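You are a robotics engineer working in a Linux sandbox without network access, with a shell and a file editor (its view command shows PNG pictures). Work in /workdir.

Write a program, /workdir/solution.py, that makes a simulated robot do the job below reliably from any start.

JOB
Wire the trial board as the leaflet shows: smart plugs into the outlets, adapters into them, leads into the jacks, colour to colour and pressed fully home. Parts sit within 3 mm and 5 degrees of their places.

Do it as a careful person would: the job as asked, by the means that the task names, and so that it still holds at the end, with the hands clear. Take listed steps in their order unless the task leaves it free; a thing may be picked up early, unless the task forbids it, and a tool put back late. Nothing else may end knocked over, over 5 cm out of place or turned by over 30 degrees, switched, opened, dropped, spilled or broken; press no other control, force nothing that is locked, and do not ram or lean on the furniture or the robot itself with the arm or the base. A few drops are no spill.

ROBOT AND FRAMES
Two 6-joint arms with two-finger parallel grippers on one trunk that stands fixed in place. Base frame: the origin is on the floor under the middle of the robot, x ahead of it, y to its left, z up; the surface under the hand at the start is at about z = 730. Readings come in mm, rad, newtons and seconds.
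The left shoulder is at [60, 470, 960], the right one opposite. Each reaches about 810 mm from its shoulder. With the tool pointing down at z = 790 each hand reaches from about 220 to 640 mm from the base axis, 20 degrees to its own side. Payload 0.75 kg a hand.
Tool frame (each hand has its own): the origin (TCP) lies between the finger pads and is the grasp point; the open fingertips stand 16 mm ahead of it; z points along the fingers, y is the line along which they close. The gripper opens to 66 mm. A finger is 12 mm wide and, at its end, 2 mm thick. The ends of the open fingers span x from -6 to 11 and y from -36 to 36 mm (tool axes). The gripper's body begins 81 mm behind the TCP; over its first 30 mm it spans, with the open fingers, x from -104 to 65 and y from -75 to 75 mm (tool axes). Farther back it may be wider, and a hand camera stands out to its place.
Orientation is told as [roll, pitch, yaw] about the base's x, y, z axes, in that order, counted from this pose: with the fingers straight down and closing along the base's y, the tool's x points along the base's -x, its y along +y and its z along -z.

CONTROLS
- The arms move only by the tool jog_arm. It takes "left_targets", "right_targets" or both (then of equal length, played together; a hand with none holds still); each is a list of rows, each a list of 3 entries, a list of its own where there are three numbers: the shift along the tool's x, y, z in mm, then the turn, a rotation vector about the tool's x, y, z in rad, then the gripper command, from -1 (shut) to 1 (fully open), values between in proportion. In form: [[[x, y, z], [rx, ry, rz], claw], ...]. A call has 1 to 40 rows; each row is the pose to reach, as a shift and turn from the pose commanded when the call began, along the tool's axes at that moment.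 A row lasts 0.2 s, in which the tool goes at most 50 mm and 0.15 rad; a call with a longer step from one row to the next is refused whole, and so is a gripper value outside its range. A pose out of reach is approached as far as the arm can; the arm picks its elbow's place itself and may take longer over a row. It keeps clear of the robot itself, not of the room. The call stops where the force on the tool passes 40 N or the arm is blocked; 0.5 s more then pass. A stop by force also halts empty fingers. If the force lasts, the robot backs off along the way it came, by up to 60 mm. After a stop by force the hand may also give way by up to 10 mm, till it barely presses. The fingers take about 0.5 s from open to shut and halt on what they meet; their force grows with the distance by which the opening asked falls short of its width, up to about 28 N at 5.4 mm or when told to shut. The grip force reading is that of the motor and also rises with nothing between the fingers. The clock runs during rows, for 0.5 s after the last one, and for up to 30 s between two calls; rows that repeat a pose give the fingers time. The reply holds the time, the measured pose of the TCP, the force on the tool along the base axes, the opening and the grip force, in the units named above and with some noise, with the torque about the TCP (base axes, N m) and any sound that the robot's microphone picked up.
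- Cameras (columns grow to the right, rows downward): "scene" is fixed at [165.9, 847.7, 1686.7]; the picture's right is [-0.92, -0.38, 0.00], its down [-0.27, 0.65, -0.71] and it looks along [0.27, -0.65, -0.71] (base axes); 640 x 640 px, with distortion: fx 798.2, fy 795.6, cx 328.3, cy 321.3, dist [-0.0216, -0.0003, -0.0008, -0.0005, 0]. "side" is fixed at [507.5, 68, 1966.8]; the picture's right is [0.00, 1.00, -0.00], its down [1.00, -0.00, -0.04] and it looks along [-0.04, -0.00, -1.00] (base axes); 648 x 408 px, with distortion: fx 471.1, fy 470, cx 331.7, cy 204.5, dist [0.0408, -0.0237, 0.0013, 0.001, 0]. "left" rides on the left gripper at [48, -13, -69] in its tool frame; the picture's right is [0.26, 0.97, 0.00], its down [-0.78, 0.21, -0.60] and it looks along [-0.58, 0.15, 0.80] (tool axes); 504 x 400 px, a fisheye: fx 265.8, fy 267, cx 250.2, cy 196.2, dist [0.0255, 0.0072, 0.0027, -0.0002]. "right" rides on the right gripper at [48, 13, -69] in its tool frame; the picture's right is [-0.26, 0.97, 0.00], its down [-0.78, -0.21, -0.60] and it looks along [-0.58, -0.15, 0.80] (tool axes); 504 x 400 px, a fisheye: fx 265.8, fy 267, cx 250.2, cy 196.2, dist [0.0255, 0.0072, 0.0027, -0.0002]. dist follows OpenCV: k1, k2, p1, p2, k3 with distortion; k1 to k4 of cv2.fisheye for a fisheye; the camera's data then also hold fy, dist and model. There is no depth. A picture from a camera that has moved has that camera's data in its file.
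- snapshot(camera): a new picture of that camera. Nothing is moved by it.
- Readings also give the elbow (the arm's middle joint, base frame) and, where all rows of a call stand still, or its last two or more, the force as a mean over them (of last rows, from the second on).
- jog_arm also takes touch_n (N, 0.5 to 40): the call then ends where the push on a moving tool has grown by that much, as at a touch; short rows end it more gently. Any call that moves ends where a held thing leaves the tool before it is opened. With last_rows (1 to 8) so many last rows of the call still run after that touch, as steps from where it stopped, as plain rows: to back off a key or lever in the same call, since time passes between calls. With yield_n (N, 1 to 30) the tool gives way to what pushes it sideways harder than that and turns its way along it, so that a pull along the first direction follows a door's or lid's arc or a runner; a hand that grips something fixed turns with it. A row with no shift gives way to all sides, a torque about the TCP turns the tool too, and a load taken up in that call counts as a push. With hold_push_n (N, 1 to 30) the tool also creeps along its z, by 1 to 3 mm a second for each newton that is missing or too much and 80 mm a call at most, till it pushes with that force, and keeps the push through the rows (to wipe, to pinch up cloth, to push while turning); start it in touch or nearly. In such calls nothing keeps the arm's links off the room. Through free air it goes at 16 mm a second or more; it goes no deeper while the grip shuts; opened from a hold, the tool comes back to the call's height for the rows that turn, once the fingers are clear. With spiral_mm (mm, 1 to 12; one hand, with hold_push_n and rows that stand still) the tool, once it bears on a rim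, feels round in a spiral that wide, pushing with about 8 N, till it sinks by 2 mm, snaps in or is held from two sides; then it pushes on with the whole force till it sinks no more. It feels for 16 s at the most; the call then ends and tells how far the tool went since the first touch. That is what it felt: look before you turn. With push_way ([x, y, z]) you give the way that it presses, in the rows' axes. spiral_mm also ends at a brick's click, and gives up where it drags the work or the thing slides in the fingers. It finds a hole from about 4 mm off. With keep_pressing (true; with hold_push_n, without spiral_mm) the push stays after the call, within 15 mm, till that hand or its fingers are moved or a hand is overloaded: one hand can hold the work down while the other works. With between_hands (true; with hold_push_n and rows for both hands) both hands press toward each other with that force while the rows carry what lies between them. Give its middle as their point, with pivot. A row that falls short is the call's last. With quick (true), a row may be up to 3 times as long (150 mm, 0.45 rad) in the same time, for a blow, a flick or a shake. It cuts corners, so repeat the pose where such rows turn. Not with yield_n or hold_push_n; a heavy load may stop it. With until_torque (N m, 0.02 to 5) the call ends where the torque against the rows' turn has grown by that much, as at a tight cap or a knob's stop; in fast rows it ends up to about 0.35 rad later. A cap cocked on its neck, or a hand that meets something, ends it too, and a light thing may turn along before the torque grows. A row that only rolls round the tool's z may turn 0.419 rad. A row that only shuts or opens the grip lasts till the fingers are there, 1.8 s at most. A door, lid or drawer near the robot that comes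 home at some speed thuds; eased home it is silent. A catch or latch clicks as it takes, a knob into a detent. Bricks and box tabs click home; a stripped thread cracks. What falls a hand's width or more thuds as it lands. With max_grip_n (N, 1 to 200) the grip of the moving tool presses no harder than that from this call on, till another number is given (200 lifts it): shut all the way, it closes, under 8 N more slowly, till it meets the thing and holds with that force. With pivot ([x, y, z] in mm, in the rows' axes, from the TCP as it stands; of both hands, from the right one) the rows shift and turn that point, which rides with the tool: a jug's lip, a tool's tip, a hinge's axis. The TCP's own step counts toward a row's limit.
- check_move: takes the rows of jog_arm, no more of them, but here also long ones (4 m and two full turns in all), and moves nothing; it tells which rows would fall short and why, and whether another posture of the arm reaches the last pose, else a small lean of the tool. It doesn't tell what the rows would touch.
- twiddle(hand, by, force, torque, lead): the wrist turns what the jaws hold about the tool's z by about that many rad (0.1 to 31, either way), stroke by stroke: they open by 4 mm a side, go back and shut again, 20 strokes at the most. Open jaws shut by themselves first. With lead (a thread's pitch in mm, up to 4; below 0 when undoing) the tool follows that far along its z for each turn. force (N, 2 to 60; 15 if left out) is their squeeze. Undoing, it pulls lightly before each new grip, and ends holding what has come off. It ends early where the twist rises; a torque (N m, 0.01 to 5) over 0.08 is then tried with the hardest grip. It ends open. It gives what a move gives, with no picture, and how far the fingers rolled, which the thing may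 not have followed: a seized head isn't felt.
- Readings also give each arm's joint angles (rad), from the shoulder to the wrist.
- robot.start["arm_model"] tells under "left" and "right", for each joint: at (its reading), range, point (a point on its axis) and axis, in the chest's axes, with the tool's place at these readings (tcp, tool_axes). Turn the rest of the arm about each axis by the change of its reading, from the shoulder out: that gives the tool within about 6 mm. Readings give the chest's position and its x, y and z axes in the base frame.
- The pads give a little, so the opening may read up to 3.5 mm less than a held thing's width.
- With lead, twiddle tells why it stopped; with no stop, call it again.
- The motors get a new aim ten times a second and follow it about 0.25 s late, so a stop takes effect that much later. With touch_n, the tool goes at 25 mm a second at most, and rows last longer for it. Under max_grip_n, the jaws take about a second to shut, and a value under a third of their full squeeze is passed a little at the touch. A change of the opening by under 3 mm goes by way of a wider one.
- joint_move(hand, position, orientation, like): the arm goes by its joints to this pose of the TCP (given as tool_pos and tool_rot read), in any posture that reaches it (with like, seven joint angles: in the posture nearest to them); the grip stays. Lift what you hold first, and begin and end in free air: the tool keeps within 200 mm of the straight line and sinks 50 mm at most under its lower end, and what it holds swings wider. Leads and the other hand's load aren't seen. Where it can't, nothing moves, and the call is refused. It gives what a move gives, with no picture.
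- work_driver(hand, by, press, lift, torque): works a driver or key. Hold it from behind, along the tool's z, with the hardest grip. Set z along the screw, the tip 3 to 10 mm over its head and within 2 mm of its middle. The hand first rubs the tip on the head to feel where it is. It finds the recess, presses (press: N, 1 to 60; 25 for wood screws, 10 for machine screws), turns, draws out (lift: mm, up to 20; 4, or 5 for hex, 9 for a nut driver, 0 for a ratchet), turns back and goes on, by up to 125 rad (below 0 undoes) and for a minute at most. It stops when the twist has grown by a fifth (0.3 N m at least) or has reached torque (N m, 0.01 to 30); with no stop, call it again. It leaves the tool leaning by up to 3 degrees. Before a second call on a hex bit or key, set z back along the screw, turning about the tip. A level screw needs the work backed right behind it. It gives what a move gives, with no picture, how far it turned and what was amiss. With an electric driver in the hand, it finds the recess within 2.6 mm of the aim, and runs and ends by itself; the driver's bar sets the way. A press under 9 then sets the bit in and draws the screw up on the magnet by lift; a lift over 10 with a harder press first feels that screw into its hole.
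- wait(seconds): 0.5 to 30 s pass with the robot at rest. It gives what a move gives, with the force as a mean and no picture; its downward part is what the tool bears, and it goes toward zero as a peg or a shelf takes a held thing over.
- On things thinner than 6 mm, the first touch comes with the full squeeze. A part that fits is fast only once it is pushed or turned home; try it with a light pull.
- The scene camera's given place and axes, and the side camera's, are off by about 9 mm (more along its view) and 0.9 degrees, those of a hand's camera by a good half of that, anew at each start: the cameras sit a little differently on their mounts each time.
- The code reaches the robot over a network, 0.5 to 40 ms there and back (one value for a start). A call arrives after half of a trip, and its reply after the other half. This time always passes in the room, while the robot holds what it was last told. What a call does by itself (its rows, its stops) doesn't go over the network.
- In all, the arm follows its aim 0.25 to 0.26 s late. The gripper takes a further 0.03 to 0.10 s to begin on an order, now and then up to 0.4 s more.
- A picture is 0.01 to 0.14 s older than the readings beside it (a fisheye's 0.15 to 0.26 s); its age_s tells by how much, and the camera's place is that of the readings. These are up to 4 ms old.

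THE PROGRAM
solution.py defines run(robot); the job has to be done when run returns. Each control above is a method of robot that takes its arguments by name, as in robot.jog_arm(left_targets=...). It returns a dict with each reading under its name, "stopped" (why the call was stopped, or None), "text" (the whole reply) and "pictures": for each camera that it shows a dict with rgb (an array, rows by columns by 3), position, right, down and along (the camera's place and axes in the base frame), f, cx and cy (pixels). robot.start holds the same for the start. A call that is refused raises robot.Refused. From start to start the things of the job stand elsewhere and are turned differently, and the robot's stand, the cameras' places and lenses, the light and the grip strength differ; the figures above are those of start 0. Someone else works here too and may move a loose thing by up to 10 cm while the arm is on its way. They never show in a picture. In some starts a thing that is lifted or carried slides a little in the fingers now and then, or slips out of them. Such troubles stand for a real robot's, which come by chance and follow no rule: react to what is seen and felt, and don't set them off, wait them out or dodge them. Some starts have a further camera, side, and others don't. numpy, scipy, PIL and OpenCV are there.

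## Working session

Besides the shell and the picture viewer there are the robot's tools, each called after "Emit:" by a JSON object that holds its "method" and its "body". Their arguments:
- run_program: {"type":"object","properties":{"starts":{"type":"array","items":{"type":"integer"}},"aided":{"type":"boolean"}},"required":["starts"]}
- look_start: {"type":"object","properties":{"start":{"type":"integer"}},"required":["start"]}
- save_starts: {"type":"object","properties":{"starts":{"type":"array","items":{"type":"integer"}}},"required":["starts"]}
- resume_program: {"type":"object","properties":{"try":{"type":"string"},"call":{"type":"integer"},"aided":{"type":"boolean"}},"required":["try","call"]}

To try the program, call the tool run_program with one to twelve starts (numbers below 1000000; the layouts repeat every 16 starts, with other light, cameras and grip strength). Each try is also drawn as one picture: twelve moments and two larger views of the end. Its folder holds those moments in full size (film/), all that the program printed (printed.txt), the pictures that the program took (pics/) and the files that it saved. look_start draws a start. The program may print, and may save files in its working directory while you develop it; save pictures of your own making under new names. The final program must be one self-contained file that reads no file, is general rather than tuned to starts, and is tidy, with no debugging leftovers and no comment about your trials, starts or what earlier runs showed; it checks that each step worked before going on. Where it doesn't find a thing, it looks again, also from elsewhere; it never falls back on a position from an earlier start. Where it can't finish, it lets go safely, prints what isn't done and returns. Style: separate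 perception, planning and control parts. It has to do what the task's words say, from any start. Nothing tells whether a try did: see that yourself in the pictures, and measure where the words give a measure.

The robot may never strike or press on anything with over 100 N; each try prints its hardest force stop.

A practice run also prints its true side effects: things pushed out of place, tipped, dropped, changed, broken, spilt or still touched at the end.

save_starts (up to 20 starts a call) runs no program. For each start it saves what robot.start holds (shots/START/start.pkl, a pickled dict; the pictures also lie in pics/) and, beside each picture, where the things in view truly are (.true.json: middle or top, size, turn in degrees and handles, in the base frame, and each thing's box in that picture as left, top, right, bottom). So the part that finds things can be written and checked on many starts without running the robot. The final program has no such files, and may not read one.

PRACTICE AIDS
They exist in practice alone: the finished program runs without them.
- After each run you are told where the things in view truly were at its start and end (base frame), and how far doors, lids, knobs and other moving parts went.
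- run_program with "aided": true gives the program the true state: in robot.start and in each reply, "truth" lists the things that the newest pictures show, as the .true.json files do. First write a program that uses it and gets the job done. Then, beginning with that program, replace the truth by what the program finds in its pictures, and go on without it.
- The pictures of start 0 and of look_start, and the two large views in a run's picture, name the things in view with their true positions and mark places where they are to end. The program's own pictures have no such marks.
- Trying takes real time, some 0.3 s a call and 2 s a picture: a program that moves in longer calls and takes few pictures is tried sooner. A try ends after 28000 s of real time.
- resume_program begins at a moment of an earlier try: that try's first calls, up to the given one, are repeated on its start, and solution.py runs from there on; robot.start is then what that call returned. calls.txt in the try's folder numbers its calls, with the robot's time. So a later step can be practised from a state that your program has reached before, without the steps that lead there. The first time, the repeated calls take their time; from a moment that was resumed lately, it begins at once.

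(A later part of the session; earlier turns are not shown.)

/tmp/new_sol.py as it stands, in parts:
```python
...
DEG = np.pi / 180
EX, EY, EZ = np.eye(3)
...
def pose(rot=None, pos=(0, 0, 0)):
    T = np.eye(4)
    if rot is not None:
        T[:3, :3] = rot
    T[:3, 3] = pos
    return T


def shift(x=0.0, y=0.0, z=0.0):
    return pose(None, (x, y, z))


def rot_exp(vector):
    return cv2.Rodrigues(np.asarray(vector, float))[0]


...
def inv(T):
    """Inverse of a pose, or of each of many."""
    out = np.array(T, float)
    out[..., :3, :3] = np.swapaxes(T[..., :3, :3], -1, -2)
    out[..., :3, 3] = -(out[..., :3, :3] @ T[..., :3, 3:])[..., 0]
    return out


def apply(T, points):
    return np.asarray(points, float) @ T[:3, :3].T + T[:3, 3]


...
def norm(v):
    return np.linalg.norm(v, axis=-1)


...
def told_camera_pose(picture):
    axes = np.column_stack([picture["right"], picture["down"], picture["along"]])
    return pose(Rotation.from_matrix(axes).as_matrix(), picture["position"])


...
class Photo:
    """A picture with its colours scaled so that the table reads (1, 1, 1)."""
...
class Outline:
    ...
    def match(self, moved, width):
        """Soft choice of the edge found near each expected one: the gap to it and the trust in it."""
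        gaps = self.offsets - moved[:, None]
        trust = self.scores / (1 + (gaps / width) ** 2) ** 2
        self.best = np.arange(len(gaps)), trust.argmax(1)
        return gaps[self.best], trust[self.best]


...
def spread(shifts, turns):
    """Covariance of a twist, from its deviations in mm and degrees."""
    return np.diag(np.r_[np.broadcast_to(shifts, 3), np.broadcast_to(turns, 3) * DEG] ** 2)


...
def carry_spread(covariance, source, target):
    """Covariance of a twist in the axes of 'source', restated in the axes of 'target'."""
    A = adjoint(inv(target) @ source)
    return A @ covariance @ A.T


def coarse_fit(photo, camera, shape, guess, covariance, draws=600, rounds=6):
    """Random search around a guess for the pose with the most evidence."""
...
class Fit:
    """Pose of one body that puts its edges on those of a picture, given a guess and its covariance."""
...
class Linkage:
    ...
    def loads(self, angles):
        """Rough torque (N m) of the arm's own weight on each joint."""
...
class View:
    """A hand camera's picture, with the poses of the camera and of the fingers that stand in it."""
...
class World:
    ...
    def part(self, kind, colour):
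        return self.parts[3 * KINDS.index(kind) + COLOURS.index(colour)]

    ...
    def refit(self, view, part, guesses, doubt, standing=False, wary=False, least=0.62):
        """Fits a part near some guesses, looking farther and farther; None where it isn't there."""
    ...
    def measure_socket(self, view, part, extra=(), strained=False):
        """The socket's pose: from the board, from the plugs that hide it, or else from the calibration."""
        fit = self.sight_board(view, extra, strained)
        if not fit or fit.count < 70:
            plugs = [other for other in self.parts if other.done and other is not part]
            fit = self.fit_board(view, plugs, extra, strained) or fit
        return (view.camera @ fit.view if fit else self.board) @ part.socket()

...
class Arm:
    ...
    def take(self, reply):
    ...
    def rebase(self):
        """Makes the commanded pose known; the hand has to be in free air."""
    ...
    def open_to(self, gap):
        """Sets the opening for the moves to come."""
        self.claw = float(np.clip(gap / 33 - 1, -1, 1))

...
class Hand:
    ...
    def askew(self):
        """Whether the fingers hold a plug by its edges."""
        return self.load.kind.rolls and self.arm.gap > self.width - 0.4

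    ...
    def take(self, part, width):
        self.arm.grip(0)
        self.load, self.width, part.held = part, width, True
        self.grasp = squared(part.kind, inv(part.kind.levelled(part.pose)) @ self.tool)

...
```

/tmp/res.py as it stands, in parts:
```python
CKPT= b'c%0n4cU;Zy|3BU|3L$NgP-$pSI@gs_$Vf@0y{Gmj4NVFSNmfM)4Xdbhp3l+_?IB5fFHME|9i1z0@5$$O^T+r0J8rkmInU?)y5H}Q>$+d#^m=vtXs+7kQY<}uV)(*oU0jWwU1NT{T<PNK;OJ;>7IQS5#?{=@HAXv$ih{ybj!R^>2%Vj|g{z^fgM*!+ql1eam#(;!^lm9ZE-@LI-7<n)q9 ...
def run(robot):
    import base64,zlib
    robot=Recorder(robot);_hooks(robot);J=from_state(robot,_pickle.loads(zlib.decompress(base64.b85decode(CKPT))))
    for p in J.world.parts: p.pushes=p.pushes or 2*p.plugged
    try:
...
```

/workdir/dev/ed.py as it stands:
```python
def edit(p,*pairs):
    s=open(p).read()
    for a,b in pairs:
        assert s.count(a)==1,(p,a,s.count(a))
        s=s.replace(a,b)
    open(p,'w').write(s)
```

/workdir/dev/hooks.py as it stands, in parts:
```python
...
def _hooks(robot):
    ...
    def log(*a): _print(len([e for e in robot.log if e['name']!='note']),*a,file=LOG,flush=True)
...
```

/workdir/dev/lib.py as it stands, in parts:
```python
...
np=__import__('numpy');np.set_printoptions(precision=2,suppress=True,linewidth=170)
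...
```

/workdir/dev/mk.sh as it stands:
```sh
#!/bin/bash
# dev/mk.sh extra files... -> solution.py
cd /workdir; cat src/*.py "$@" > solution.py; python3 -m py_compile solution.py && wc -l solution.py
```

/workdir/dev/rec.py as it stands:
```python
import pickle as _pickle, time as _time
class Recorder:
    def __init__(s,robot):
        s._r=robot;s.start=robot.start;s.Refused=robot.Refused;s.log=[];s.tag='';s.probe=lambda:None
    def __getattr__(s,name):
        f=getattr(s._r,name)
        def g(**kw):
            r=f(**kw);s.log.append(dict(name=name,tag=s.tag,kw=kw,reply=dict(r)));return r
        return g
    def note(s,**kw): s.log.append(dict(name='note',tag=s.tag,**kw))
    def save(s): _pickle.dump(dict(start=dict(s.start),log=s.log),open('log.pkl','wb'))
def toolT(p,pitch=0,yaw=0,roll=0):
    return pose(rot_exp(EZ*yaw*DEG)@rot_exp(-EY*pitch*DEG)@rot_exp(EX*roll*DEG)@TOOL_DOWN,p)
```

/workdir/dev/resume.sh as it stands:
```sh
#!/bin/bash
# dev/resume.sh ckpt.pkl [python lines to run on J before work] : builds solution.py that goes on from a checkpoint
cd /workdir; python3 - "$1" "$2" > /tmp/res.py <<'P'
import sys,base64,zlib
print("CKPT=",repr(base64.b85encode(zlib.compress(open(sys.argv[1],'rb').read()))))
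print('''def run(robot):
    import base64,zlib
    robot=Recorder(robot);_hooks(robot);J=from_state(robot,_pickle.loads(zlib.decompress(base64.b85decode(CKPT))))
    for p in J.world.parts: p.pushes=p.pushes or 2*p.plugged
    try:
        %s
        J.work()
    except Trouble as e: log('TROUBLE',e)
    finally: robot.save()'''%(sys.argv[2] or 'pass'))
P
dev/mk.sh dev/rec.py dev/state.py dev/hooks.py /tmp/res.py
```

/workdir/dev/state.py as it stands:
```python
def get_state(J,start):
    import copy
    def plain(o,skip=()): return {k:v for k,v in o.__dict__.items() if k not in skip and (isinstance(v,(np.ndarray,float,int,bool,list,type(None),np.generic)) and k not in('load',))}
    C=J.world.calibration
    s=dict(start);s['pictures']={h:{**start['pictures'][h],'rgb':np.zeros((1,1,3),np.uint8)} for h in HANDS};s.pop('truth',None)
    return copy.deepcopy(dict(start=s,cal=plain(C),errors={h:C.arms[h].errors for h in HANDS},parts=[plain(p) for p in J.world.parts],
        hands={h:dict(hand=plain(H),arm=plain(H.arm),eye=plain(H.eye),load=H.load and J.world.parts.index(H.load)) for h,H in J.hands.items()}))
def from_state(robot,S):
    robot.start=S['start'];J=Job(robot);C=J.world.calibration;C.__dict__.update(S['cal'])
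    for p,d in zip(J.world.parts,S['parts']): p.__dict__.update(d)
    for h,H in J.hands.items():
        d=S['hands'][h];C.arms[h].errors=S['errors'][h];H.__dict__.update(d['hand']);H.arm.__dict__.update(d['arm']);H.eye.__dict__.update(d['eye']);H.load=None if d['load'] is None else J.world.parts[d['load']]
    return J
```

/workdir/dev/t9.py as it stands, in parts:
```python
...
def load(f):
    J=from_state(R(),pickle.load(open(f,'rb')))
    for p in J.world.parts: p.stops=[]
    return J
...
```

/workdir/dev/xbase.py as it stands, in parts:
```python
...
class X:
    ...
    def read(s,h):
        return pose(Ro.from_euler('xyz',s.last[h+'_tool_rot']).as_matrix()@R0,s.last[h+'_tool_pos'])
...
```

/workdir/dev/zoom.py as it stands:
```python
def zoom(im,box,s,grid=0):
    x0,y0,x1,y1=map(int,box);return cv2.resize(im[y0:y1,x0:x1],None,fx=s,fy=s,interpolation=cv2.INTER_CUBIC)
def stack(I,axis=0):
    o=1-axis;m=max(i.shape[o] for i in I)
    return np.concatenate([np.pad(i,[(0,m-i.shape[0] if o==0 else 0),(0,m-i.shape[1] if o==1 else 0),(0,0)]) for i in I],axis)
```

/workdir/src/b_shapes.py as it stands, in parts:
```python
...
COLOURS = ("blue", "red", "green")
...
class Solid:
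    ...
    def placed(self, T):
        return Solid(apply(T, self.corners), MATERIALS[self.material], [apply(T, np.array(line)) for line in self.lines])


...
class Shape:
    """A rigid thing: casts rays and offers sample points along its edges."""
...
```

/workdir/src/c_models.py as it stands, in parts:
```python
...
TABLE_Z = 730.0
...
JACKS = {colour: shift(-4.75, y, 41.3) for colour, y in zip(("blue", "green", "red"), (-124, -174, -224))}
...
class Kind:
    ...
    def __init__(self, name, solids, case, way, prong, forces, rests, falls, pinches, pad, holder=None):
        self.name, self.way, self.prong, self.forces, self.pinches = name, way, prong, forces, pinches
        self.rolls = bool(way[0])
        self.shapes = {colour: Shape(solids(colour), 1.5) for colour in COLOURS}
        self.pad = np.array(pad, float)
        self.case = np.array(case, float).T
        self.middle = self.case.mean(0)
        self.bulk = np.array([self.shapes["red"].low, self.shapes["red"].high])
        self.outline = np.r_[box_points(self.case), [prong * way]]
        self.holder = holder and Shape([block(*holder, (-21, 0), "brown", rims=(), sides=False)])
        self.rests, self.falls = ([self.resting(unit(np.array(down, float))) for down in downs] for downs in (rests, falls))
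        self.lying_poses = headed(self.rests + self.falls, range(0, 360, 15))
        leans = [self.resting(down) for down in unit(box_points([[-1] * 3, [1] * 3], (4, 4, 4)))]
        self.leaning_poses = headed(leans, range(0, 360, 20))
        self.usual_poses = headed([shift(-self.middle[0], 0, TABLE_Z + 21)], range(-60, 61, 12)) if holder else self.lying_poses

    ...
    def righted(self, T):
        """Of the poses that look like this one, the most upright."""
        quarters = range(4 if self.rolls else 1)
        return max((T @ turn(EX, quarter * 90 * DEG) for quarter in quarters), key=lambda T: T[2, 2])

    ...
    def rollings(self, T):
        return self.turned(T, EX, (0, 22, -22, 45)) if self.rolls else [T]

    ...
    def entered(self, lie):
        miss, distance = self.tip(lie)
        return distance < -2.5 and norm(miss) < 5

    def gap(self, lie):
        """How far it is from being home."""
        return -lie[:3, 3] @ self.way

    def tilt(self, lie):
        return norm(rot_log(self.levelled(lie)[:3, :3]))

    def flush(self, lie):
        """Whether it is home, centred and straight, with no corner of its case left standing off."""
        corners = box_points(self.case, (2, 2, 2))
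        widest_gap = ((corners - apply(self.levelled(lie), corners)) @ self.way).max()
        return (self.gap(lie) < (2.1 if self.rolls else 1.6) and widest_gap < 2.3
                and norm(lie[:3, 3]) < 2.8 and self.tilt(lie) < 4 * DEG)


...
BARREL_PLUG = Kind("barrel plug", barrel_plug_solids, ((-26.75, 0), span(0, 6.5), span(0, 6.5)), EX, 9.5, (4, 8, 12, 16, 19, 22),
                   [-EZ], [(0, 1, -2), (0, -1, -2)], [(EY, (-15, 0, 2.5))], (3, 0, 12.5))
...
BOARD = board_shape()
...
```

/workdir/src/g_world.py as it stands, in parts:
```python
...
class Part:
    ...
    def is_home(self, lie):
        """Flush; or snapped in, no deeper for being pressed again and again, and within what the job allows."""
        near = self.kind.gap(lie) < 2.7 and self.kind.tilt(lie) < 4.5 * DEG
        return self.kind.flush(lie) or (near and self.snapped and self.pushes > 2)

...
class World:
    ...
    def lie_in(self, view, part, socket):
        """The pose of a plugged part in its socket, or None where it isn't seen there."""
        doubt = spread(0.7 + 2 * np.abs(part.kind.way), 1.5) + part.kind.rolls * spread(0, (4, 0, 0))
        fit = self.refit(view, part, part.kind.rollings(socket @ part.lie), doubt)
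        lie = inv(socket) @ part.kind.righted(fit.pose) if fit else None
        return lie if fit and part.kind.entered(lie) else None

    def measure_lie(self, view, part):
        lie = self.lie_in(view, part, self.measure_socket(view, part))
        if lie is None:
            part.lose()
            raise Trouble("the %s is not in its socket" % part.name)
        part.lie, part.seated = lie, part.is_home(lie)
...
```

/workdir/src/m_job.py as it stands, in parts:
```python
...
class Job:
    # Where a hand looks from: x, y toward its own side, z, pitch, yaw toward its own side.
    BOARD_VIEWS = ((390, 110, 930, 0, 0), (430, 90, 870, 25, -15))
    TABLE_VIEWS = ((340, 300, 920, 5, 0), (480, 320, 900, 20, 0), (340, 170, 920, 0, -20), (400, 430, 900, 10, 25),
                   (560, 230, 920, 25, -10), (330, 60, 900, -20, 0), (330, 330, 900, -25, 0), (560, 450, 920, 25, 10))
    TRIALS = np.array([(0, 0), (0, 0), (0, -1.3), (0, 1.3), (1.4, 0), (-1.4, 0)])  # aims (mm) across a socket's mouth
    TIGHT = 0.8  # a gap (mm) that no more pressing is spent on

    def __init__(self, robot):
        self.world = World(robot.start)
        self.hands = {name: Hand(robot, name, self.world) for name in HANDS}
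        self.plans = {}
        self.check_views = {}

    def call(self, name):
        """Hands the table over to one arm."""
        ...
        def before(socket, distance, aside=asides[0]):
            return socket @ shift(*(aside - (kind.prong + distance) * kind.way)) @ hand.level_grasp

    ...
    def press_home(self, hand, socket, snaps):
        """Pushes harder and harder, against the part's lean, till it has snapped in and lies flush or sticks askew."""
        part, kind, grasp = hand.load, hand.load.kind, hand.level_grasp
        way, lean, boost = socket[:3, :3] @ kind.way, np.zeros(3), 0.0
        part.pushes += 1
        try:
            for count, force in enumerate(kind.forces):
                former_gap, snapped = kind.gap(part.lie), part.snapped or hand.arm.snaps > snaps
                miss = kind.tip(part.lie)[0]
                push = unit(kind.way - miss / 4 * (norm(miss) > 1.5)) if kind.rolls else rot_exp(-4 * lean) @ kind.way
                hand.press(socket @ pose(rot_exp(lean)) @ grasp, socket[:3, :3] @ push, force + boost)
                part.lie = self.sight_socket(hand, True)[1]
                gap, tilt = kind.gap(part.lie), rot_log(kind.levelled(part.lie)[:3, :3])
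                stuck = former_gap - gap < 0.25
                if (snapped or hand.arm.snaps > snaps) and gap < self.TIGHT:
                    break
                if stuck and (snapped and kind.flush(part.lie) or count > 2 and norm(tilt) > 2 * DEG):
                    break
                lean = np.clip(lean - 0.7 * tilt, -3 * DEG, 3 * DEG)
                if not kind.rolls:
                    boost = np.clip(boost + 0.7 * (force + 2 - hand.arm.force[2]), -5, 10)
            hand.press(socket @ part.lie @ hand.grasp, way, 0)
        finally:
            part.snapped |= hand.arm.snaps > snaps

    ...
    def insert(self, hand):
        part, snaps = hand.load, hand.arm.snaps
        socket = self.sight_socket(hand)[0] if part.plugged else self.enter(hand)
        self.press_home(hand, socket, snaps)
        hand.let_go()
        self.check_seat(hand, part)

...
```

```bash
cd /workdir; cat > dev/off.py <<'P'
# offline lies from a try's pictures: dev/off.py run colour boardy n...
exec(open('/workdir/dev/lib.py').read())
from PIL import Image
def pic(f):
    p=json.load(open(f[:-4]+'.json'));p['rgb']=np.array(Image.open(f).convert('RGB'));return p
run,colour,by=sys.argv[1],sys.argv[2],float(sys.argv[3])
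B=shift(505,by,TABLE_Z)
for n in sys.argv[4:]:
    f=glob.glob(f'{run}/pics/{n}_*.png')[0];p=pic(f);ph=Photo(p);cam=told_camera_pose(p)
    plugs=[(BARREL_PLUG.shapes[c],JACKS[c]) for c in COLOURS]
    sh=Shape(BOARD.solids+[s.placed(T) for q,T in plugs for s in q.solids],2.5)
    wide=carry_spread(spread(10,3),cam,B)+spread(3,.5)
    st=coarse_fit(ph,cam,sh,B,wide,1500,8)
    fb=Fit(ph,cam,[(BOARD,B)]+[(q,st@T) for q,T in plugs],0,wide,st)
    fb=Fit(ph,cam,[(BOARD,B)]+[(q,fb.pose@T) for q,T in plugs],0,wide,fb.pose,(5,3,3))
    o=f'{n} board q{fb.quality:.2f} n{fb.count:.0f} cam {apply(inv(fb.pose@JACKS[colour]),cam[:3,3]).round()}'
    for c in COLOURS:
        S=fb.pose@JACKS[c];doubt=spread(0.7+2*EX,1.5)+spread(0,(10,0,0))
        F=max((Fit(ph,cam,[(BARREL_PLUG.shapes[c],g),(BOARD,fb.pose)],0,doubt) for g in BARREL_PLUG.rollings(S)),key=lambda F:F.quality*F.count)
        L=inv(S)@F.pose;o+=f' | {c} q{F.quality:.2f} n{F.count:.0f} {L[:3,3].round(1)}'
    print(o)
P
timeout 500 python3 dev/off.py runs/024_start145 green 130 554 556 559 573 575 577 2>&1 | tail
```

```text
554 board q0.68 n477 cam [-107.   18.  119.] | blue q0.99 n63 [-1.4 -0.1 -0.1] | red q0.98 n68 [-0.8 -0.2 -0.1] | green q1.00 n65 [-3.4 -0.5 -0.1]
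556 board q0.69 n470 cam [-126.   18.  106.] | blue q0.98 n48 [-1.4  0.  -0.1] | red q0.97 n50 [-0.5 -0.1 -0.2] | green q0.98 n52 [-2.8 -0.5 -0.4]
559 board q0.69 n402 cam [-110.   12.   83.] | blue q0.88 n58 [-1.5  0.1 -0.1] | red q0.97 n62 [-0.6 -0.2 -0.1] | green q0.93 n56 [-3.4 -0.5  0.3]
573 board q0.70 n464 cam [-124.   20.  106.] | blue q0.98 n52 [-1.5  0.5  0.3] | red q0.98 n52 [-0.6 -0.1 -0.1] | green q0.97 n50 [-2.6 -0.2 -0.2]
575 board q0.81 n452 cam [-138.   17.  130.] | blue q0.89 n46 [-1.4 -0.1 -0.2] | red q1.00 n50 [-0.5  0.  -0.2] | green q0.99 n48 [-2.8 -0.4 -0. ]
577 board q0.77 n445 cam [-128.   18.  108.] | blue q0.89 n48 [-1.4  0.  -0.1] | red q0.86 n49 [-0.7 -0.1 -0.1] | green q0.99 n49 [-2.5 -0.4 -0.1]
```

```bash
cd /workdir; cat > solution.py <<'P'
def run(robot):
    print(robot.start["text"][-900:])
P
```

```text
(no output)
```

Emit:
{"method": "resume_program", "body": {"try": "024_start145", "call": 502}}

```text
start 145: the program ran to its end; ended at 808 s after 0 calls; force stops 1, the hardest at 40 N; side effects: none; picture: runs/026_start145/film.png
truly, at the start (base frame, mm): green smart plug middle [597.0, -281.0, 762.0], turned -59.0 degrees; red smart plug middle [634.0, -341.0, 762.0], turned -59.0 degrees; blue smart plug middle [561.0, -222.0, 762.0], turned -59.0 degrees; green adapter middle [661.0, 411.0, 760.0], turned -90.0 degrees; red adapter middle [660.0, 326.0, 760.0], turned -90.0 degrees; blue adapter middle [660.0, 241.0, 760.0], turned -90.0 degrees; green barrel plug middle [377.0, 412.0, 736.0], turned -90.0 degrees; red barrel plug middle [377.0, 327.0, 736.0], turned -90.0 degrees; blue barrel plug middle [377.0, 242.0, 736.0], turned -90.0 degrees; red adapter lead middle [510.0,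 327.0, 736.0]; green adapter lead middle [512.0, 411.0, 735.0]; blue adapter lead middle [531.0, 288.0, 736.0]; adapter holder middle [673.0, 326.0, 740.0], turned -90.0 degrees; smart plug holder middle [601.0, -279.0, 740.0], turned -59.0 degrees
truly, at the end (base frame, mm): green smart plug middle [500.0, 195.0, 781.0], turned -90.0 degrees; red smart plug middle [499.0, 130.0, 781.0], turned -90.0 degrees; blue smart plug middle [500.0, 65.0, 781.0], turned -90.0 degrees; green adapter middle [492.0, 195.0, 816.0], turned -90.0 degrees; red adapter middle [491.0, 130.0, 816.0], turned -90.0 degrees; blue adapter middle [492.0, 65.0, 816.0], turned -90.0 degrees; green barrel plug middle [483.0, -44.0, 772.0], turned 91.0 degrees; red barrel plug middle [486.0, -94.0, 772.0], turned -90.0 degrees; blue barrel plug middle [485.0, 6.0, 771.0], turned 27.0 degrees; red adapter lead middle [427.0, 24.0, 771.0]; blue adapter lead middle [417.0, 49.0, 758.0]; green adapter lead middle [416.0, 72.0, 773.0]; smart plug holder middle [601.0, -279.0, 740.0], turned -58.0 degrees; leaflet middle [811.0, -25.0, 863.0], turned -90.0 degrees; adapter holder middle [673.0, 326.0, 740.0], turned -90.0 degrees
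t: 807.6
left_tool_pos: [336.2, 426.4, 973.4]
left_tool_rot: [0.0, -0.012, -0.017]
left_force: [4.2, 0.1, 1.2]
left_moment: [-0.02, 0.24, -0.02]
left_finger_gap: 30.9
left_grip_force: 0.1
left_joint angles: [0.159, -0.223, 0.0, 2.107, -0.002, 1.246, 0.141]
left_elbow: [52.3, 470.7, 1264.8]
right_tool_pos: [463.1, -49.1, 826.7]
right_tool_rot: [0.0, -0.143, -0.06]
right_force: [15.9, 15.2, -4.5]
right_moment: [0.21, -0.31, 0.1]
right_finger_gap: 30.9
right_grip_force: 0.1
right_joint angles: [0.846, 0.911, 0.0, 0.902, -0.119, 1.241, 0.939]
right_elbow: [241.2, -265.1, 1098.5]
right joints allow a turn about the tool's z of: [2.094, -3.84]
chest position: [0.1, 0.0, 960.1]
chest axes: [[1.0, 0.0, 0.0], [0.0, 1.0, 0.0], [0.0, 0.0, 1.0]]
stops so far: 1, the hardest at 40 N
```

```bash
cd /workdir; ls runs/025_start145/ckpt*; cat > dev/graft.sh <<'E'
#!/bin/bash
# dev/graft.sh ckpt.pkl "lines": like resume.sh, but the checkpoint is from another try of the same start (arms re-read)
cd /workdir; python3 - "$1" "$2" > /tmp/res.py <<'P'
import sys,base64,zlib
print("CKPT=",repr(base64.b85encode(zlib.compress(open(sys.argv[1],'rb').read()))))
print('''def run(robot):
    import base64,zlib
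    now=robot.start
    robot=Recorder(robot);_hooks(robot);J=from_state(robot,_pickle.loads(zlib.decompress(base64.b85decode(CKPT))))
    for H in J.hands.values():
        A=H.arm;A.take(now);A.aim=A.angles;A.open_to(A.gap);A.rebase()
    for p in J.world.parts: p.pushes=p.pushes or 2*p.plugged
    try:
        %s
    except Trouble as e: log('TROUBLE',e)
    finally: robot.save()'''%(sys.argv[2] or 'pass'))
P
dev/mk.sh dev/rec.py dev/state.py dev/hooks.py /tmp/res.py
E
chmod +x dev/graft.sh; dev/graft.sh runs/025_start145/ckpt_491.pkl "b=J.world.part(BARREL_PLUG,'green');b.plugged=b.snapped=b.located=True;b.merit=40;b.lie=shift(-2.5);J.check_seat(J.hands['right'],b);b.seated=False;J.install(b);J.inspect()"
```

```text
runs/025_start145/ckpt_134.pkl
runs/025_start145/ckpt_16.pkl
runs/025_start145/ckpt_192.pkl
runs/025_start145/ckpt_246.pkl
runs/025_start145/ckpt_315.pkl
runs/025_start145/ckpt_383.pkl
runs/025_start145/ckpt_423.pkl
runs/025_start145/ckpt_460.pkl
runs/025_start145/ckpt_491.pkl
2489 solution.py
```

Emit:
{"method": "resume_program", "body": {"try": "024_start145", "call": 502}}

```text
start 145: the program ran to its end; ended at 836 s after 25 calls; force stops 0; side effects: none; picture: runs/027_start145/film.png
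truly, at the start (base frame, mm): green smart plug middle [597.0, -281.0, 762.0], turned -59.0 degrees; red smart plug middle [634.0, -341.0, 762.0], turned -59.0 degrees; blue smart plug middle [561.0, -222.0, 762.0], turned -59.0 degrees; green adapter middle [661.0, 411.0, 760.0], turned -90.0 degrees; red adapter middle [660.0, 326.0, 760.0], turned -90.0 degrees; blue adapter middle [660.0, 241.0, 760.0], turned -90.0 degrees; green barrel plug middle [377.0, 412.0, 736.0], turned -90.0 degrees; red barrel plug middle [377.0, 327.0, 736.0], turned -90.0 degrees; blue barrel plug middle [377.0, 242.0, 736.0], turned -90.0 degrees; red adapter lead middle [510.0, 327.0, 736.0]; green adapter lead middle [512.0, 411.0, 735.0]; blue adapter lead middle [531.0, 288.0, 736.0]; adapter holder middle [673.0, 326.0, 740.0], turned -90.0 degrees; smart plug holder middle [601.0, -279.0, 740.0], turned -59.0 degrees
truly, at the end (base frame, mm): green smart plug middle [500.0, 195.0, 781.0], turned -90.0 degrees; red smart plug middle [499.0, 130.0, 781.0], turned -90.0 degrees; blue smart plug middle [500.0, 65.0, 781.0], turned -90.0 degrees; green adapter middle [492.0, 195.0, 816.0], turned -90.0 degrees; red adapter middle [491.0, 130.0, 816.0], turned -90.0 degrees; blue adapter middle [492.0, 65.0, 816.0], turned -90.0 degrees; green barrel plug middle [486.0, -44.0, 773.0], turned 90.0 degrees; red barrel plug middle [486.0, -94.0, 772.0], turned -90.0 degrees; blue barrel plug middle [485.0, 6.0, 771.0], turned 27.0 degrees; green adapter lead middle [417.0, 72.0, 774.0]; blue adapter lead middle [417.0, 49.0, 758.0]; red adapter lead middle [427.0, 24.0, 771.0]; adapter holder middle [673.0, 326.0, 740.0], turned -90.0 degrees; smart plug holder middle [601.0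, -279.0, 740.0], turned -58.0 degrees; leaflet middle [811.0, -25.0, 863.0], turned -90.0 degrees
```

```bash
cd /workdir; cut -c1-170 $(ls -d runs/*_start145 | tail -1)/dbg.txt
```

```text
3   board q0.94 n339 s1
3   fit green barrel plug q0.97 n66 sup0.75 x4 d [-1.1 -0.3 -0. ] [-0.6 -0.2 -0. ] z771 roll-1
3   lie green barrel plug [-3.6 -0.3 -0. ] [-0.6 -0.2 -0. ]
3 SEAT green barrel plug [-3.6 -0.3 -0. ] [-0.6 -0.2 -0. ] NOT SEATED snapped
3 PICK green barrel plug right at [498.2 -37.9 771.3] y1 up[ 0. -0.  1.] g[-17.    0.   15.2] pitch 23
5   fit green barrel plug q1.00 n61 sup0.74 x4 d [ 0.1 -0.5 -0.3] [ 0.5 -0.3 -0.2] z771 roll-0
7   home 2 [-0.   0.7  0. ] 0.3 trim [-0.9 -2.4  1.6 -0.6 -2.9 -3.3]
8   fit green barrel plug q1.00 n63 sup0.73 x4 d [ 1.6  0.2 -1.2] [ 0.7 -0.7 -0.3] z770 roll1
11   fit green barrel plug q1.00 n50 sup0.69 x4 d [0.  0.1 1. ] [-0.2 -1.5  0.8] z771 roll-0
11   grasp q1.00 [0.  0.1 1. ] [-0.2 -1.5  0.8]
11 INSERT green barrel plug right gap 11.8 grasp [  0.  -20.9  -0.8]
12   grasp q0.98 [ 0.  0. -0.] [-0.  -0.1 -0. ]
12   board q0.93 n217 s2
12   tip [-0.1 -0.3] d -7.5 rot [-0.4 -2.5  0.2] F [-15.4 -15.2   3.4] snaps 1
12   press 4
14   grasp q0.98 [ 0.  0. -0.] [ 0.  -0.1 -0. ]
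14   board q0.91 n221 s0
14   tip [ 0.2 -0.2] d -7.5 rot [-0.4  0.1  0.4] F [-22.4 -20.1   2.8] snaps 1
14   press 8
16   grasp q0.99 [0. 0. 0.] [-0.  -0.1 -0. ]
16   board q0.90 n224 s0
16   tip [ 0.2 -0.2] d -9.9 rot [-0.4 -0.3  0.1] F [-13.9  -6.8   3.8] snaps 1
16   press 0
20   board q0.95 n361 s0
20   fit green barrel plug q0.96 n59 sup0.77 x4 d [-0.5 -0.4  0. ] [ 1.3 -0.2 -0.4] z771 roll1
20   lie green barrel plug [-0.1 -0.2 -0.2] [ 0.9 -0.4 -0.2]
20 SEAT green barrel plug [-0.1 -0.2 -0.2] [ 0.9 -0.4 -0.2] seated snapped
20 INSPECT 
22   board q0.95 n398 s1
22   board q0.95 n397 s1
22   fit blue barrel plug q0.98 n53 sup0.78 x4 d [-1.2 -0.  -0.1] [-1.3 -0.3  0.5] z770 roll-1
22   lie blue barrel plug [-1.3 -0.  -0.6] [-0.9 -1.   0.5]
22   fit red barrel plug q1.00 n51 sup0.78 x4 d [0.1 0.  0.2] [-3.7  0.6  0.7] z771 roll-2
22   lie red barrel plug [-0.7 -0.  -0.1] [-2.1 -0.2  0.4]
22   fit green barrel plug q0.99 n48 sup0.81 x4 d [ 0.1 -0.2 -0. ] [-0.1 -0.1 -0.1] z771 roll1
22   lie green barrel plug [ 0.  -0.4 -0.3] [ 0.8 -0.6 -0.3]
25   board q0.87 n287 s0
25   board q0.86 n287 s0
25   fit blue adapter q0.91 n230 sup0.66 x1 d [-0.4  0.3 -0.3] [0.5 0.8 0.2] z808 roll0
25   lie blue adapter [-0.4  0.3  0.1] [0.4 0.5 0.3]
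25   fit red adapter q0.98 n264 sup0.75 x1 d [-0.7  0.2  0.6] [-0.3 -0.2  0. ] z809 roll-1
25   lie red adapter [-0.6  0.   1. ] [-0.4 -0.6 -0.1]
25   fit green adapter q0.96 n252 sup0.77 x1 d [-0.5 -0.3 -0.4] [0.2 1.  0.2] z808 roll-0
25   lie green adapter [-0.4 -0.3  0.3] [-0.1  0.5 -0. ]
```

```bash
cd /workdir; python3 - <<'P'
from PIL import Image,ImageDraw
import json,numpy as np
ns=[543,545,547,549,562,565,567,569]
W=Image.new('RGB',(4*400,2*480))
for i,n in enumerate(ns):
    f=f'runs/024_start145/pics/{n}_right.png';j=json.load(open(f[:-4]+'.json'));print(n,j['position'],j['along'])
    im=Image.open(f).crop((205,120,305,260)).resize((400,480+80),Image.BICUBIC).point(lambda v:min(255,int(255*(v/255)**.55)))
    d=ImageDraw.Draw(im);d.text((3,3),str(n),fill='yellow')
    for y in range(0,480,40): d.line((0,y,12,y),fill='yellow');d.line((190,y,200,y),fill='red')
    W.paste(im.crop((0,0,400,480)),(i%4*400,i//4*480))
W.save('v/a.png')
P
```

```text
543 [417.2, -39.1, 843.5] [0.704, -0.1842, -0.6859]
545 [422.8, -38.2, 843.9] [0.6949, -0.1879, -0.6942]
547 [428.0, -38.8, 843.6] [0.6988, -0.1829, -0.6915]
549 [428.6, -38.1, 842.2] [0.7032, -0.184, -0.6868]
562 [416.4, -40.1, 828.6] [0.8115, -0.2139, -0.5437]
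565 [419.0, -38.3, 833.6] [0.7803, -0.2209, -0.5851]
567 [418.9, -37.6, 832.6] [0.7834, -0.2269, -0.5786]
569 [420.3, -38.5, 830.3] [0.7978, -0.2187, -0.5618]
```

View /workdir/v/a.png

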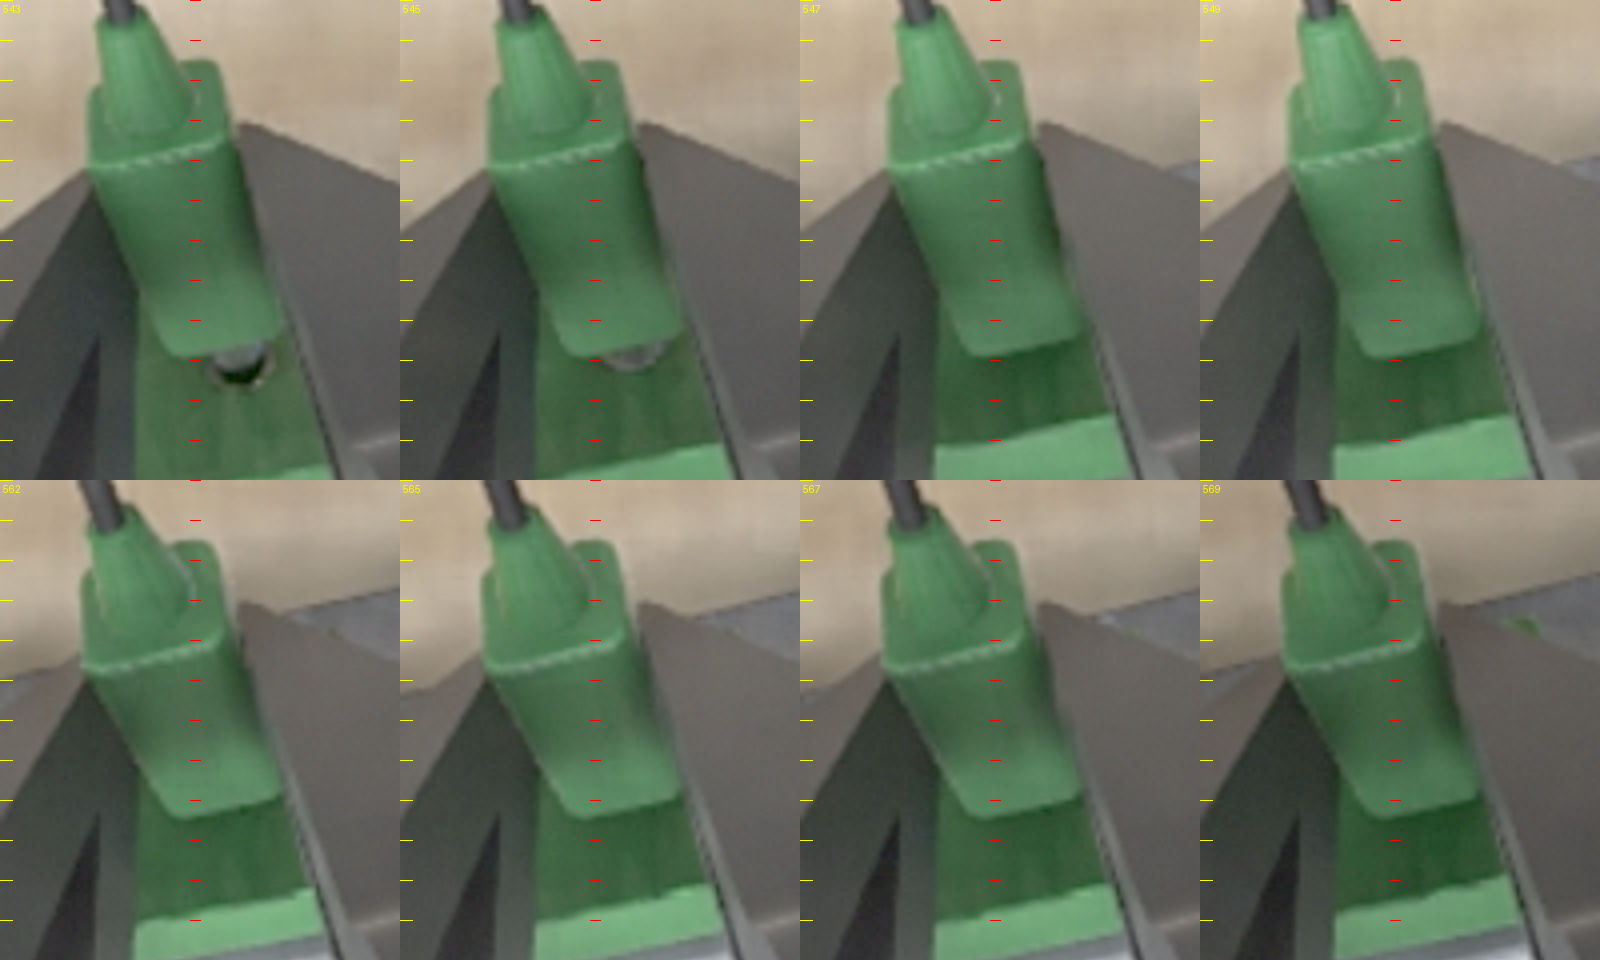

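```bash
cd /workdir; cat > dev/sb.py <<'P'
# barrel seat check again on logged pictures, with the prior on the jack's axis
exec(open('/workdir/dev/lib.py').read());exec(open('/workdir/dev/state.py').read())
import re
class R: pass
out=[]
for run in sys.argv[1:]:
    L=pickle.load(open(run+'/log.pkl','rb'));calls=[e for e in L['log'] if e['name']!='note']
    cks=sorted(int(f.split('_')[-1][:-4]) for f in glob.glob(run+'/ckpt_*.pkl'))
    for l in open(run+'/dbg.txt'):
        m=re.match(r'(\d+) SEAT (\w+) barrel plug \[([^\]]*)\] \[([^\]]*)\]',l)
        if not m: continue
        n=int(m[1]);e=calls[n-1];h=e['kw']['camera'];ck=min(cks,key=lambda c:abs(c-n))
        J=from_state(R(),pickle.load(open(f'{run}/ckpt_{ck}.pkl','rb')));W=J.world;p=W.part(BARREL_PLUG,m[2])
        old=np.array(m[3].split(),float);rot=rot_exp(np.array(m[4].split(),float)*DEG)
        p.plugged=True;p.held=False;p.merit=40;p.lie=pose(rot,old)
        view=View(J.hands[h].eye,e['reply']['pictures'][h],calls[n-2]['reply'][h+'_finger_gap'])
        S=W.measure_socket(view,p);res=[]
        for lat in (0.7,0.35):
            doubt=spread(lat+(2.7-lat)*EX,1.5)+spread(0,(4,0,0))
            f=W.refit(view,p,p.kind.rollings(S@pose(rot,old*EX)),doubt);res.append((inv(S)@f.pose)[:3,3] if f else np.full(3,np.nan))
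        out.append(np.r_[old,res[0],res[1]]);print(run[5:],n,m[2],h,old,res[0].round(1),res[1].round(1),flush=True)
o=np.array(out)
for q in (0,5,25,50,75,95,100): print(q,np.nanpercentile(o,q,axis=0).round(1))
P
timeout 570 python3 dev/sb.py runs/021_start* runs/020_start* runs/019_start10[0357] runs/025_start145 > /tmp/sb.txt 2>&1; awk '{s=$0; gsub(/[\[\]]/," ",s); split(s,a," "); if (a[5]<-1.3||a[8]<-1.3||a[11]<-1.3||a[7]<-1||NF<12) print}' /tmp/sb.txt | head -40; tail -7 /tmp/sb.txt
```

```text
021_start129 352 blue left [-1.   0.4 -2.9] [-2.6  0.6  0.2] [-2.4  0.1 -0.1]
021_start135 370 red right [-0.9 -0.1 -0.9] [-1.6 -0.8  0.5] [-1.6 -0.6  0.4]
021_start137 421 green right [-1.  -0.4 -0.3] [-1.5 -0.9  0.7] [-1.5 -0.7  0.5]
020_start115 530 blue right [-1.7 -0.4  2. ] [-0.6 -0.2  0.1] [-0.5 -0.2  0.1]
020_start115 621 green right [-1.8 -0.3  1.2] [-0.8 -0.1 -0.2] [-0.8 -0.1 -0.1]
020_start119 615 blue right [-1.9 -0.5  1. ] [-1.4 -0.  -0.2] [-1.4 -0.  -0. ]
020_start122 501 blue right [-1.4 -0.7  0.7] [-1.  -0.3 -0.2] [-1.1 -0.7  0.2]
020_start126 520 blue right [-1.5 -0.7  1.7] [-0.9 -0.4 -0.1] [-0.9 -0.3 -0. ]
020_start126 563 red right [-1.4 -0.7  0.8] [-0.8 -0.1 -0.1] [-0.8 -0.1 -0.1]
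019_start105 587 green right [-1.7 -0.6  0.9] [-1.1 -0.1 -0.1] [-1.2 -0.1  0. ]
019_start105 601 green right [ 0.3 -0.2 -1.1] [-0.6 -0.5  0.3] [-0.2 -0.1 -0.1]
019_start107 627 green right [-1.2  0.1 -1.7] [-2.2  0.3  0.4] [-2.1  0.2  0.2]
0 [-1.9 -1.2 -2.9 -2.6 -1.  -0.5 -2.4 -0.8 -0.3]
5 [-1.5 -0.9 -0.9 -1.4 -0.7 -0.4 -1.4 -0.6 -0.2]
25 [-1.1 -0.6 -0.2 -1.  -0.3 -0.2 -1.  -0.3 -0.1]
50 [-1.  -0.3 -0.  -0.8 -0.2 -0.1 -0.8 -0.2 -0. ]
75 [-0.8 -0.1  0.4 -0.6 -0.1  0.  -0.7 -0.1  0. ]
95 [-0.3  0.   1.  -0.3  0.1  0.4 -0.3  0.   0.5]
100 [0.5 0.4 2.  0.1 0.6 0.7 0.  0.2 0.6]
0 [-1.9 -1.2 -2.9 -2.6 -1.  -0.5 -2.4 -0.8 -0.3]
5 [-1.5 -0.9 -0.9 -1.4 -0.7 -0.4 -1.4 -0.6 -0.2]
25 [-1.1 -0.6 -0.2 -1.  -0.3 -0.2 -1.  -0.3 -0.1]
50 [-1.  -0.3 -0.  -0.8 -0.2 -0.1 -0.8 -0.2 -0. ]
75 [-0.8 -0.1  0.4 -0.6 -0.1  0.  -0.7 -0.1  0. ]
95 [-0.3  0.   1.  -0.3  0.1  0.4 -0.3  0.   0.5]
100 [0.5 0.4 2.  0.1 0.6 0.7 0.  0.2 0.6]
```

```bash
cd /workdir; python3 - <<'P'
import sys; sys.path.insert(0,'dev')
from ed import edit
edit('src/c_models.py',
('''        self.rolls = bool(way[0])
''','''        self.rolls = bool(way[0])
        # Gaps (mm): one that no more pressing is spent on, and the widest that counts as home.
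        self.tight_gap, self.home_gap = (1.3, 1.9) if self.rolls else (0.8, 1.6)
'''),
('''        return (self.gap(lie) < (2.1 if self.rolls else 1.6) and widest_gap < 2.3
                and norm(lie[:3, 3]) < 2.8 and self.tilt(lie) < 4 * DEG)
''','''        return self.gap(lie) < self.home_gap and widest_gap < 2.3 and norm(lie[:3, 3]) < 2.8 and self.tilt(lie) < 4 * DEG
'''))
edit('src/g_world.py',
('self.snapped and self.pushes > 2)','self.snapped and self.pushes > 3)'),
('''        """The pose of a plugged part in its socket, or None where it isn't seen there."""
        doubt = spread(0.7 + 2 * np.abs(part.kind.way), 1.5) + part.kind.rolls * spread(0, (4, 0, 0))
        fit = self.refit(view, part, part.kind.rollings(socket @ part.lie), doubt)
        lie = inv(socket) @ part.kind.righted(fit.pose) if fit else None
        return lie if fit and part.kind.entered(lie) else None
''','''        """The pose of a plugged part in its socket, or None where it isn't seen there.

        Seen from behind, a barrel plug that stands out looks like one that sits low; it is sought on the jack's axis.
        """
        kind = part.kind
        guess = pose(part.lie[:3, :3], -kind.gap(part.lie) * kind.way) if kind.rolls else part.lie
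        doubt = spread(0.7 + 2 * np.abs(kind.way), 1.5) + kind.rolls * spread(0, (4, 0, 0))
        fit = self.refit(view, part, kind.rollings(socket @ guess), doubt)
        lie = inv(socket) @ kind.righted(fit.pose) if fit else None
        return lie if fit and kind.entered(lie) else None
'''))
edit('src/m_job.py',
('''    TIGHT = 0.8  # a gap (mm) that no more pressing is spent on
''',''),
('''        """Pushes harder and harder, against the part's lean, till it has snapped in and lies flush or sticks askew."""
''','''        """Pushes harder and harder, against the part's lean, till it has snapped in and lies flush or sticks askew.

        Each time that a part is pressed anew, it gets at least one push more than the time before.
        """
'''),
('''                stuck = former_gap - gap < 0.25
                if (snapped or hand.arm.snaps > snaps) and gap < self.TIGHT:
                    break
                if stuck and (snapped and kind.flush(part.lie) or count > 2 and norm(tilt) > 2 * DEG):
                    break
''','''                tight = (snapped or hand.arm.snaps > snaps) and gap < kind.tight_gap
                stuck = former_gap - gap < 0.25 and (snapped and kind.flush(part.lie) or count > 2 and norm(tilt) > 2 * DEG)
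                if (tight or stuck) and count + 1 >= part.pushes:
                    break
'''))
P
sed -n '/def press_home/,/def check_seat/p' src/m_job.py
dev/graft.sh runs/025_start145/ckpt_491.pkl "b=J.world.part(BARREL_PLUG,'green');b.plugged=b.snapped=b.located=True;b.merit=40;b.lie=shift(-1,0,-1);J.check_seat(J.hands['right'],b);J.install(b);J.inspect()"
```

```text
    def press_home(self, hand, socket, snaps):
        """Pushes harder and harder, against the part's lean, till it has snapped in and lies flush or sticks askew.

        Each time that a part is pressed anew, it gets at least one push more than the time before.
        """
        part, kind, grasp = hand.load, hand.load.kind, hand.level_grasp
        way, lean, boost = socket[:3, :3] @ kind.way, np.zeros(3), 0.0
        part.pushes += 1
        try:
            for count, force in enumerate(kind.forces):
                former_gap, snapped = kind.gap(part.lie), part.snapped or hand.arm.snaps > snaps
                miss = kind.tip(part.lie)[0]
                push = unit(kind.way - miss / 4 * (norm(miss) > 1.5)) if kind.rolls else rot_exp(-4 * lean) @ kind.way
                hand.press(socket @ pose(rot_exp(lean)) @ grasp, socket[:3, :3] @ push, force + boost)
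                part.lie = self.sight_socket(hand, True)[1]
                gap, tilt = kind.gap(part.lie), rot_log(kind.levelled(part.lie)[:3, :3])
                tight = (snapped or hand.arm.snaps > snaps) and gap < kind.tight_gap
                stuck = former_gap - gap < 0.25 and (snapped and kind.flush(part.lie) or count > 2 and norm(tilt) > 2 * DEG)
                if (tight or stuck) and count + 1 >= part.pushes:
                    break
                lean = np.clip(lean - 0.7 * tilt, -3 * DEG, 3 * DEG)
                if not kind.rolls:
                    boost = np.clip(boost + 0.7 * (force + 2 - hand.arm.force[2]), -5, 10)
            hand.press(socket @ part.lie @ hand.grasp, way, 0)
        finally:
            part.snapped |= hand.arm.snaps > snaps

    def check_seat(self, hand, part):
2496 solution.py
```

Emit:
{"method": "resume_program", "body": {"try": "024_start145", "call": 521}}

```text
start 145: the program ran to its end; ended at 854 s after 25 calls; force stops 0; side effects: none; picture: runs/028_start145/film.png
truly, at the start (base frame, mm): green smart plug middle [597.0, -281.0, 762.0], turned -59.0 degrees; red smart plug middle [634.0, -341.0, 762.0], turned -59.0 degrees; blue smart plug middle [561.0, -222.0, 762.0], turned -59.0 degrees; green adapter middle [661.0, 411.0, 760.0], turned -90.0 degrees; red adapter middle [660.0, 326.0, 760.0], turned -90.0 degrees; blue adapter middle [660.0, 241.0, 760.0], turned -90.0 degrees; green barrel plug middle [377.0, 412.0, 736.0], turned -90.0 degrees; red barrel plug middle [377.0, 327.0, 736.0], turned -90.0 degrees; blue barrel plug middle [377.0, 242.0, 736.0], turned -90.0 degrees; red adapter lead middle [510.0, 327.0, 736.0]; green adapter lead middle [512.0, 411.0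, 735.0]; blue adapter lead middle [531.0, 288.0, 736.0]; adapter holder middle [673.0, 326.0, 740.0], turned -90.0 degrees; smart plug holder middle [601.0, -279.0, 740.0], turned -59.0 degrees
truly, at the end (base frame, mm): green smart plug middle [500.0, 195.0, 781.0], turned -90.0 degrees; red smart plug middle [499.0, 130.0, 781.0], turned -90.0 degrees; blue smart plug middle [500.0, 65.0, 781.0], turned -90.0 degrees; green adapter middle [492.0, 195.0, 816.0], turned -90.0 degrees; red adapter middle [491.0, 130.0, 816.0], turned -90.0 degrees; blue adapter middle [492.0, 65.0, 816.0], turned -90.0 degrees; green barrel plug middle [486.0, -44.0, 772.0], turned 89.0 degrees; red barrel plug middle [486.0, -94.0, 772.0], turned -90.0 degrees; blue barrel plug middle [485.0, 6.0, 771.0], turned 28.0 degrees; green adapter lead middle [417.0, 72.0, 774.0]; blue adapter lead middle [417.0, 49.0, 758.0]; red adapter lead middle [427.0, 24.0, 771.0]; adapter holder middle [673.0, 326.0, 740.0], turned -90.0 degrees; leaflet middle [811.0, -25.0, 863.0], turned -90.0 degrees; smart plug holder middle [601.0, -279.0, 740.0], turned -58.0 degrees
```

```bash
cd /workdir; cut -c1-170 $(ls -d runs/*_start145 | tail -1)/dbg.txt | grep -v "board\|grasp q"
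```

```text
3   fit green barrel plug q0.96 n52 sup0.71 x4 d [-1.9 -0.2 -0.3] [ 2.  -0.3 -1.2] z771 roll2
3   lie green barrel plug [-2.9 -0.2 -0.3] [ 2.  -0.3 -1.2]
3 SEAT green barrel plug [-2.9 -0.2 -0.3] [ 2.  -0.3 -1.2] NOT SEATED snapped
3 PICK green barrel plug right at [499.1 -37.6 771. ] y-0 up[0. 0. 1.] g[-17.    0.   15.2] pitch 23
5   fit green barrel plug q1.00 n60 sup0.75 x4 d [ 0.5 -0.1 -0.3] [-0.1 -0.1 -0.5] z771 roll2
7   home 2 [-0.9  0.6 -0.3] 0.3 trim [-0.9  3.9 -5.5 -3.2  2.3 -5. ]
8   fit green barrel plug q0.99 n60 sup0.74 x4 d [ 1.  -0.6 -0.7] [-0.5 -0.4 -0.4] z770 roll1
11   fit green barrel plug q0.99 n45 sup0.82 x4 d [-0.8 -0.   1.1] [ 0.4 -0.4  0.6] z771 roll0
11 INSERT green barrel plug right gap 11.8 grasp [ -0.5 -22.1  -0.5]
12   tip [-0.3 -0.3] d -7.2 rot [-0.  -1.  -1.6] F [-10.5  -8.7   3.7] snaps 1
12   press 4
14   tip [ 0.1 -0.6] d -8.2 rot [-0.  -0.2 -0.4] F [-23.4 -21.7   5.4] snaps 1
14   press 8
16   tip [ 0.3 -0.5] d -10.2 rot [ 0.1 -0.3  0.2] F [-18.1 -11.4   6.3] snaps 1
16   press 0
20   fit green barrel plug q1.00 n58 sup0.74 x4 d [-0.9 -0.2 -0.1] [ 0.6 -0.3 -0.9] z771 roll1
20   lie green barrel plug [-0.2 -0.2 -0.1] [ 0.7 -0.5 -0.7]
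20 SEAT green barrel plug [-0.2 -0.2 -0.1] [ 0.7 -0.5 -0.7] seated snapped
20 INSPECT 
22   fit blue barrel plug q0.90 n51 sup0.82 x4 d [-1.3  0.3 -0.1] [ 4.4 -0.3  1. ] z771 roll5
22   lie blue barrel plug [-1.4  0.3 -0.1] [ 4.7 -1.1  1. ]
22   fit red barrel plug q0.99 n52 sup0.79 x4 d [ 0.1 -0.  -0.1] [3.1 0.1 0.8] z771 roll5
22   lie red barrel plug [-0.7 -0.  -0.1] [ 4.7 -0.8  0.5]
22   fit green barrel plug q0.94 n48 sup0.74 x4 d [ 0.  -0.2 -0.1] [ 1.2 -0.1 -0.2] z771 roll2
22   lie green barrel plug [-0.2 -0.2 -0.2] [ 1.9 -0.6 -0.9]
25   fit blue adapter q0.93 n230 sup0.66 x1 d [-0.3  0.3 -0.3] [0.3 0.8 0.2] z808 roll0
25   lie blue adapter [-0.3  0.2  0. ] [0.3 0.5 0.3]
25   fit red adapter q0.98 n265 sup0.76 x1 d [-0.8  0.1  0.6] [-0.4 -0.1 -0. ] z809 roll-1
25   lie red adapter [-0.7 -0.   1. ] [-0.5 -0.6 -0.2]
25   fit green adapter q0.96 n251 sup0.74 x1 d [-0.5 -0.4 -0.4] [0.1 1.  0.1] z808 roll-0
25   lie green adapter [-0.4 -0.4  0.3] [-0.2  0.5 -0.1]
```

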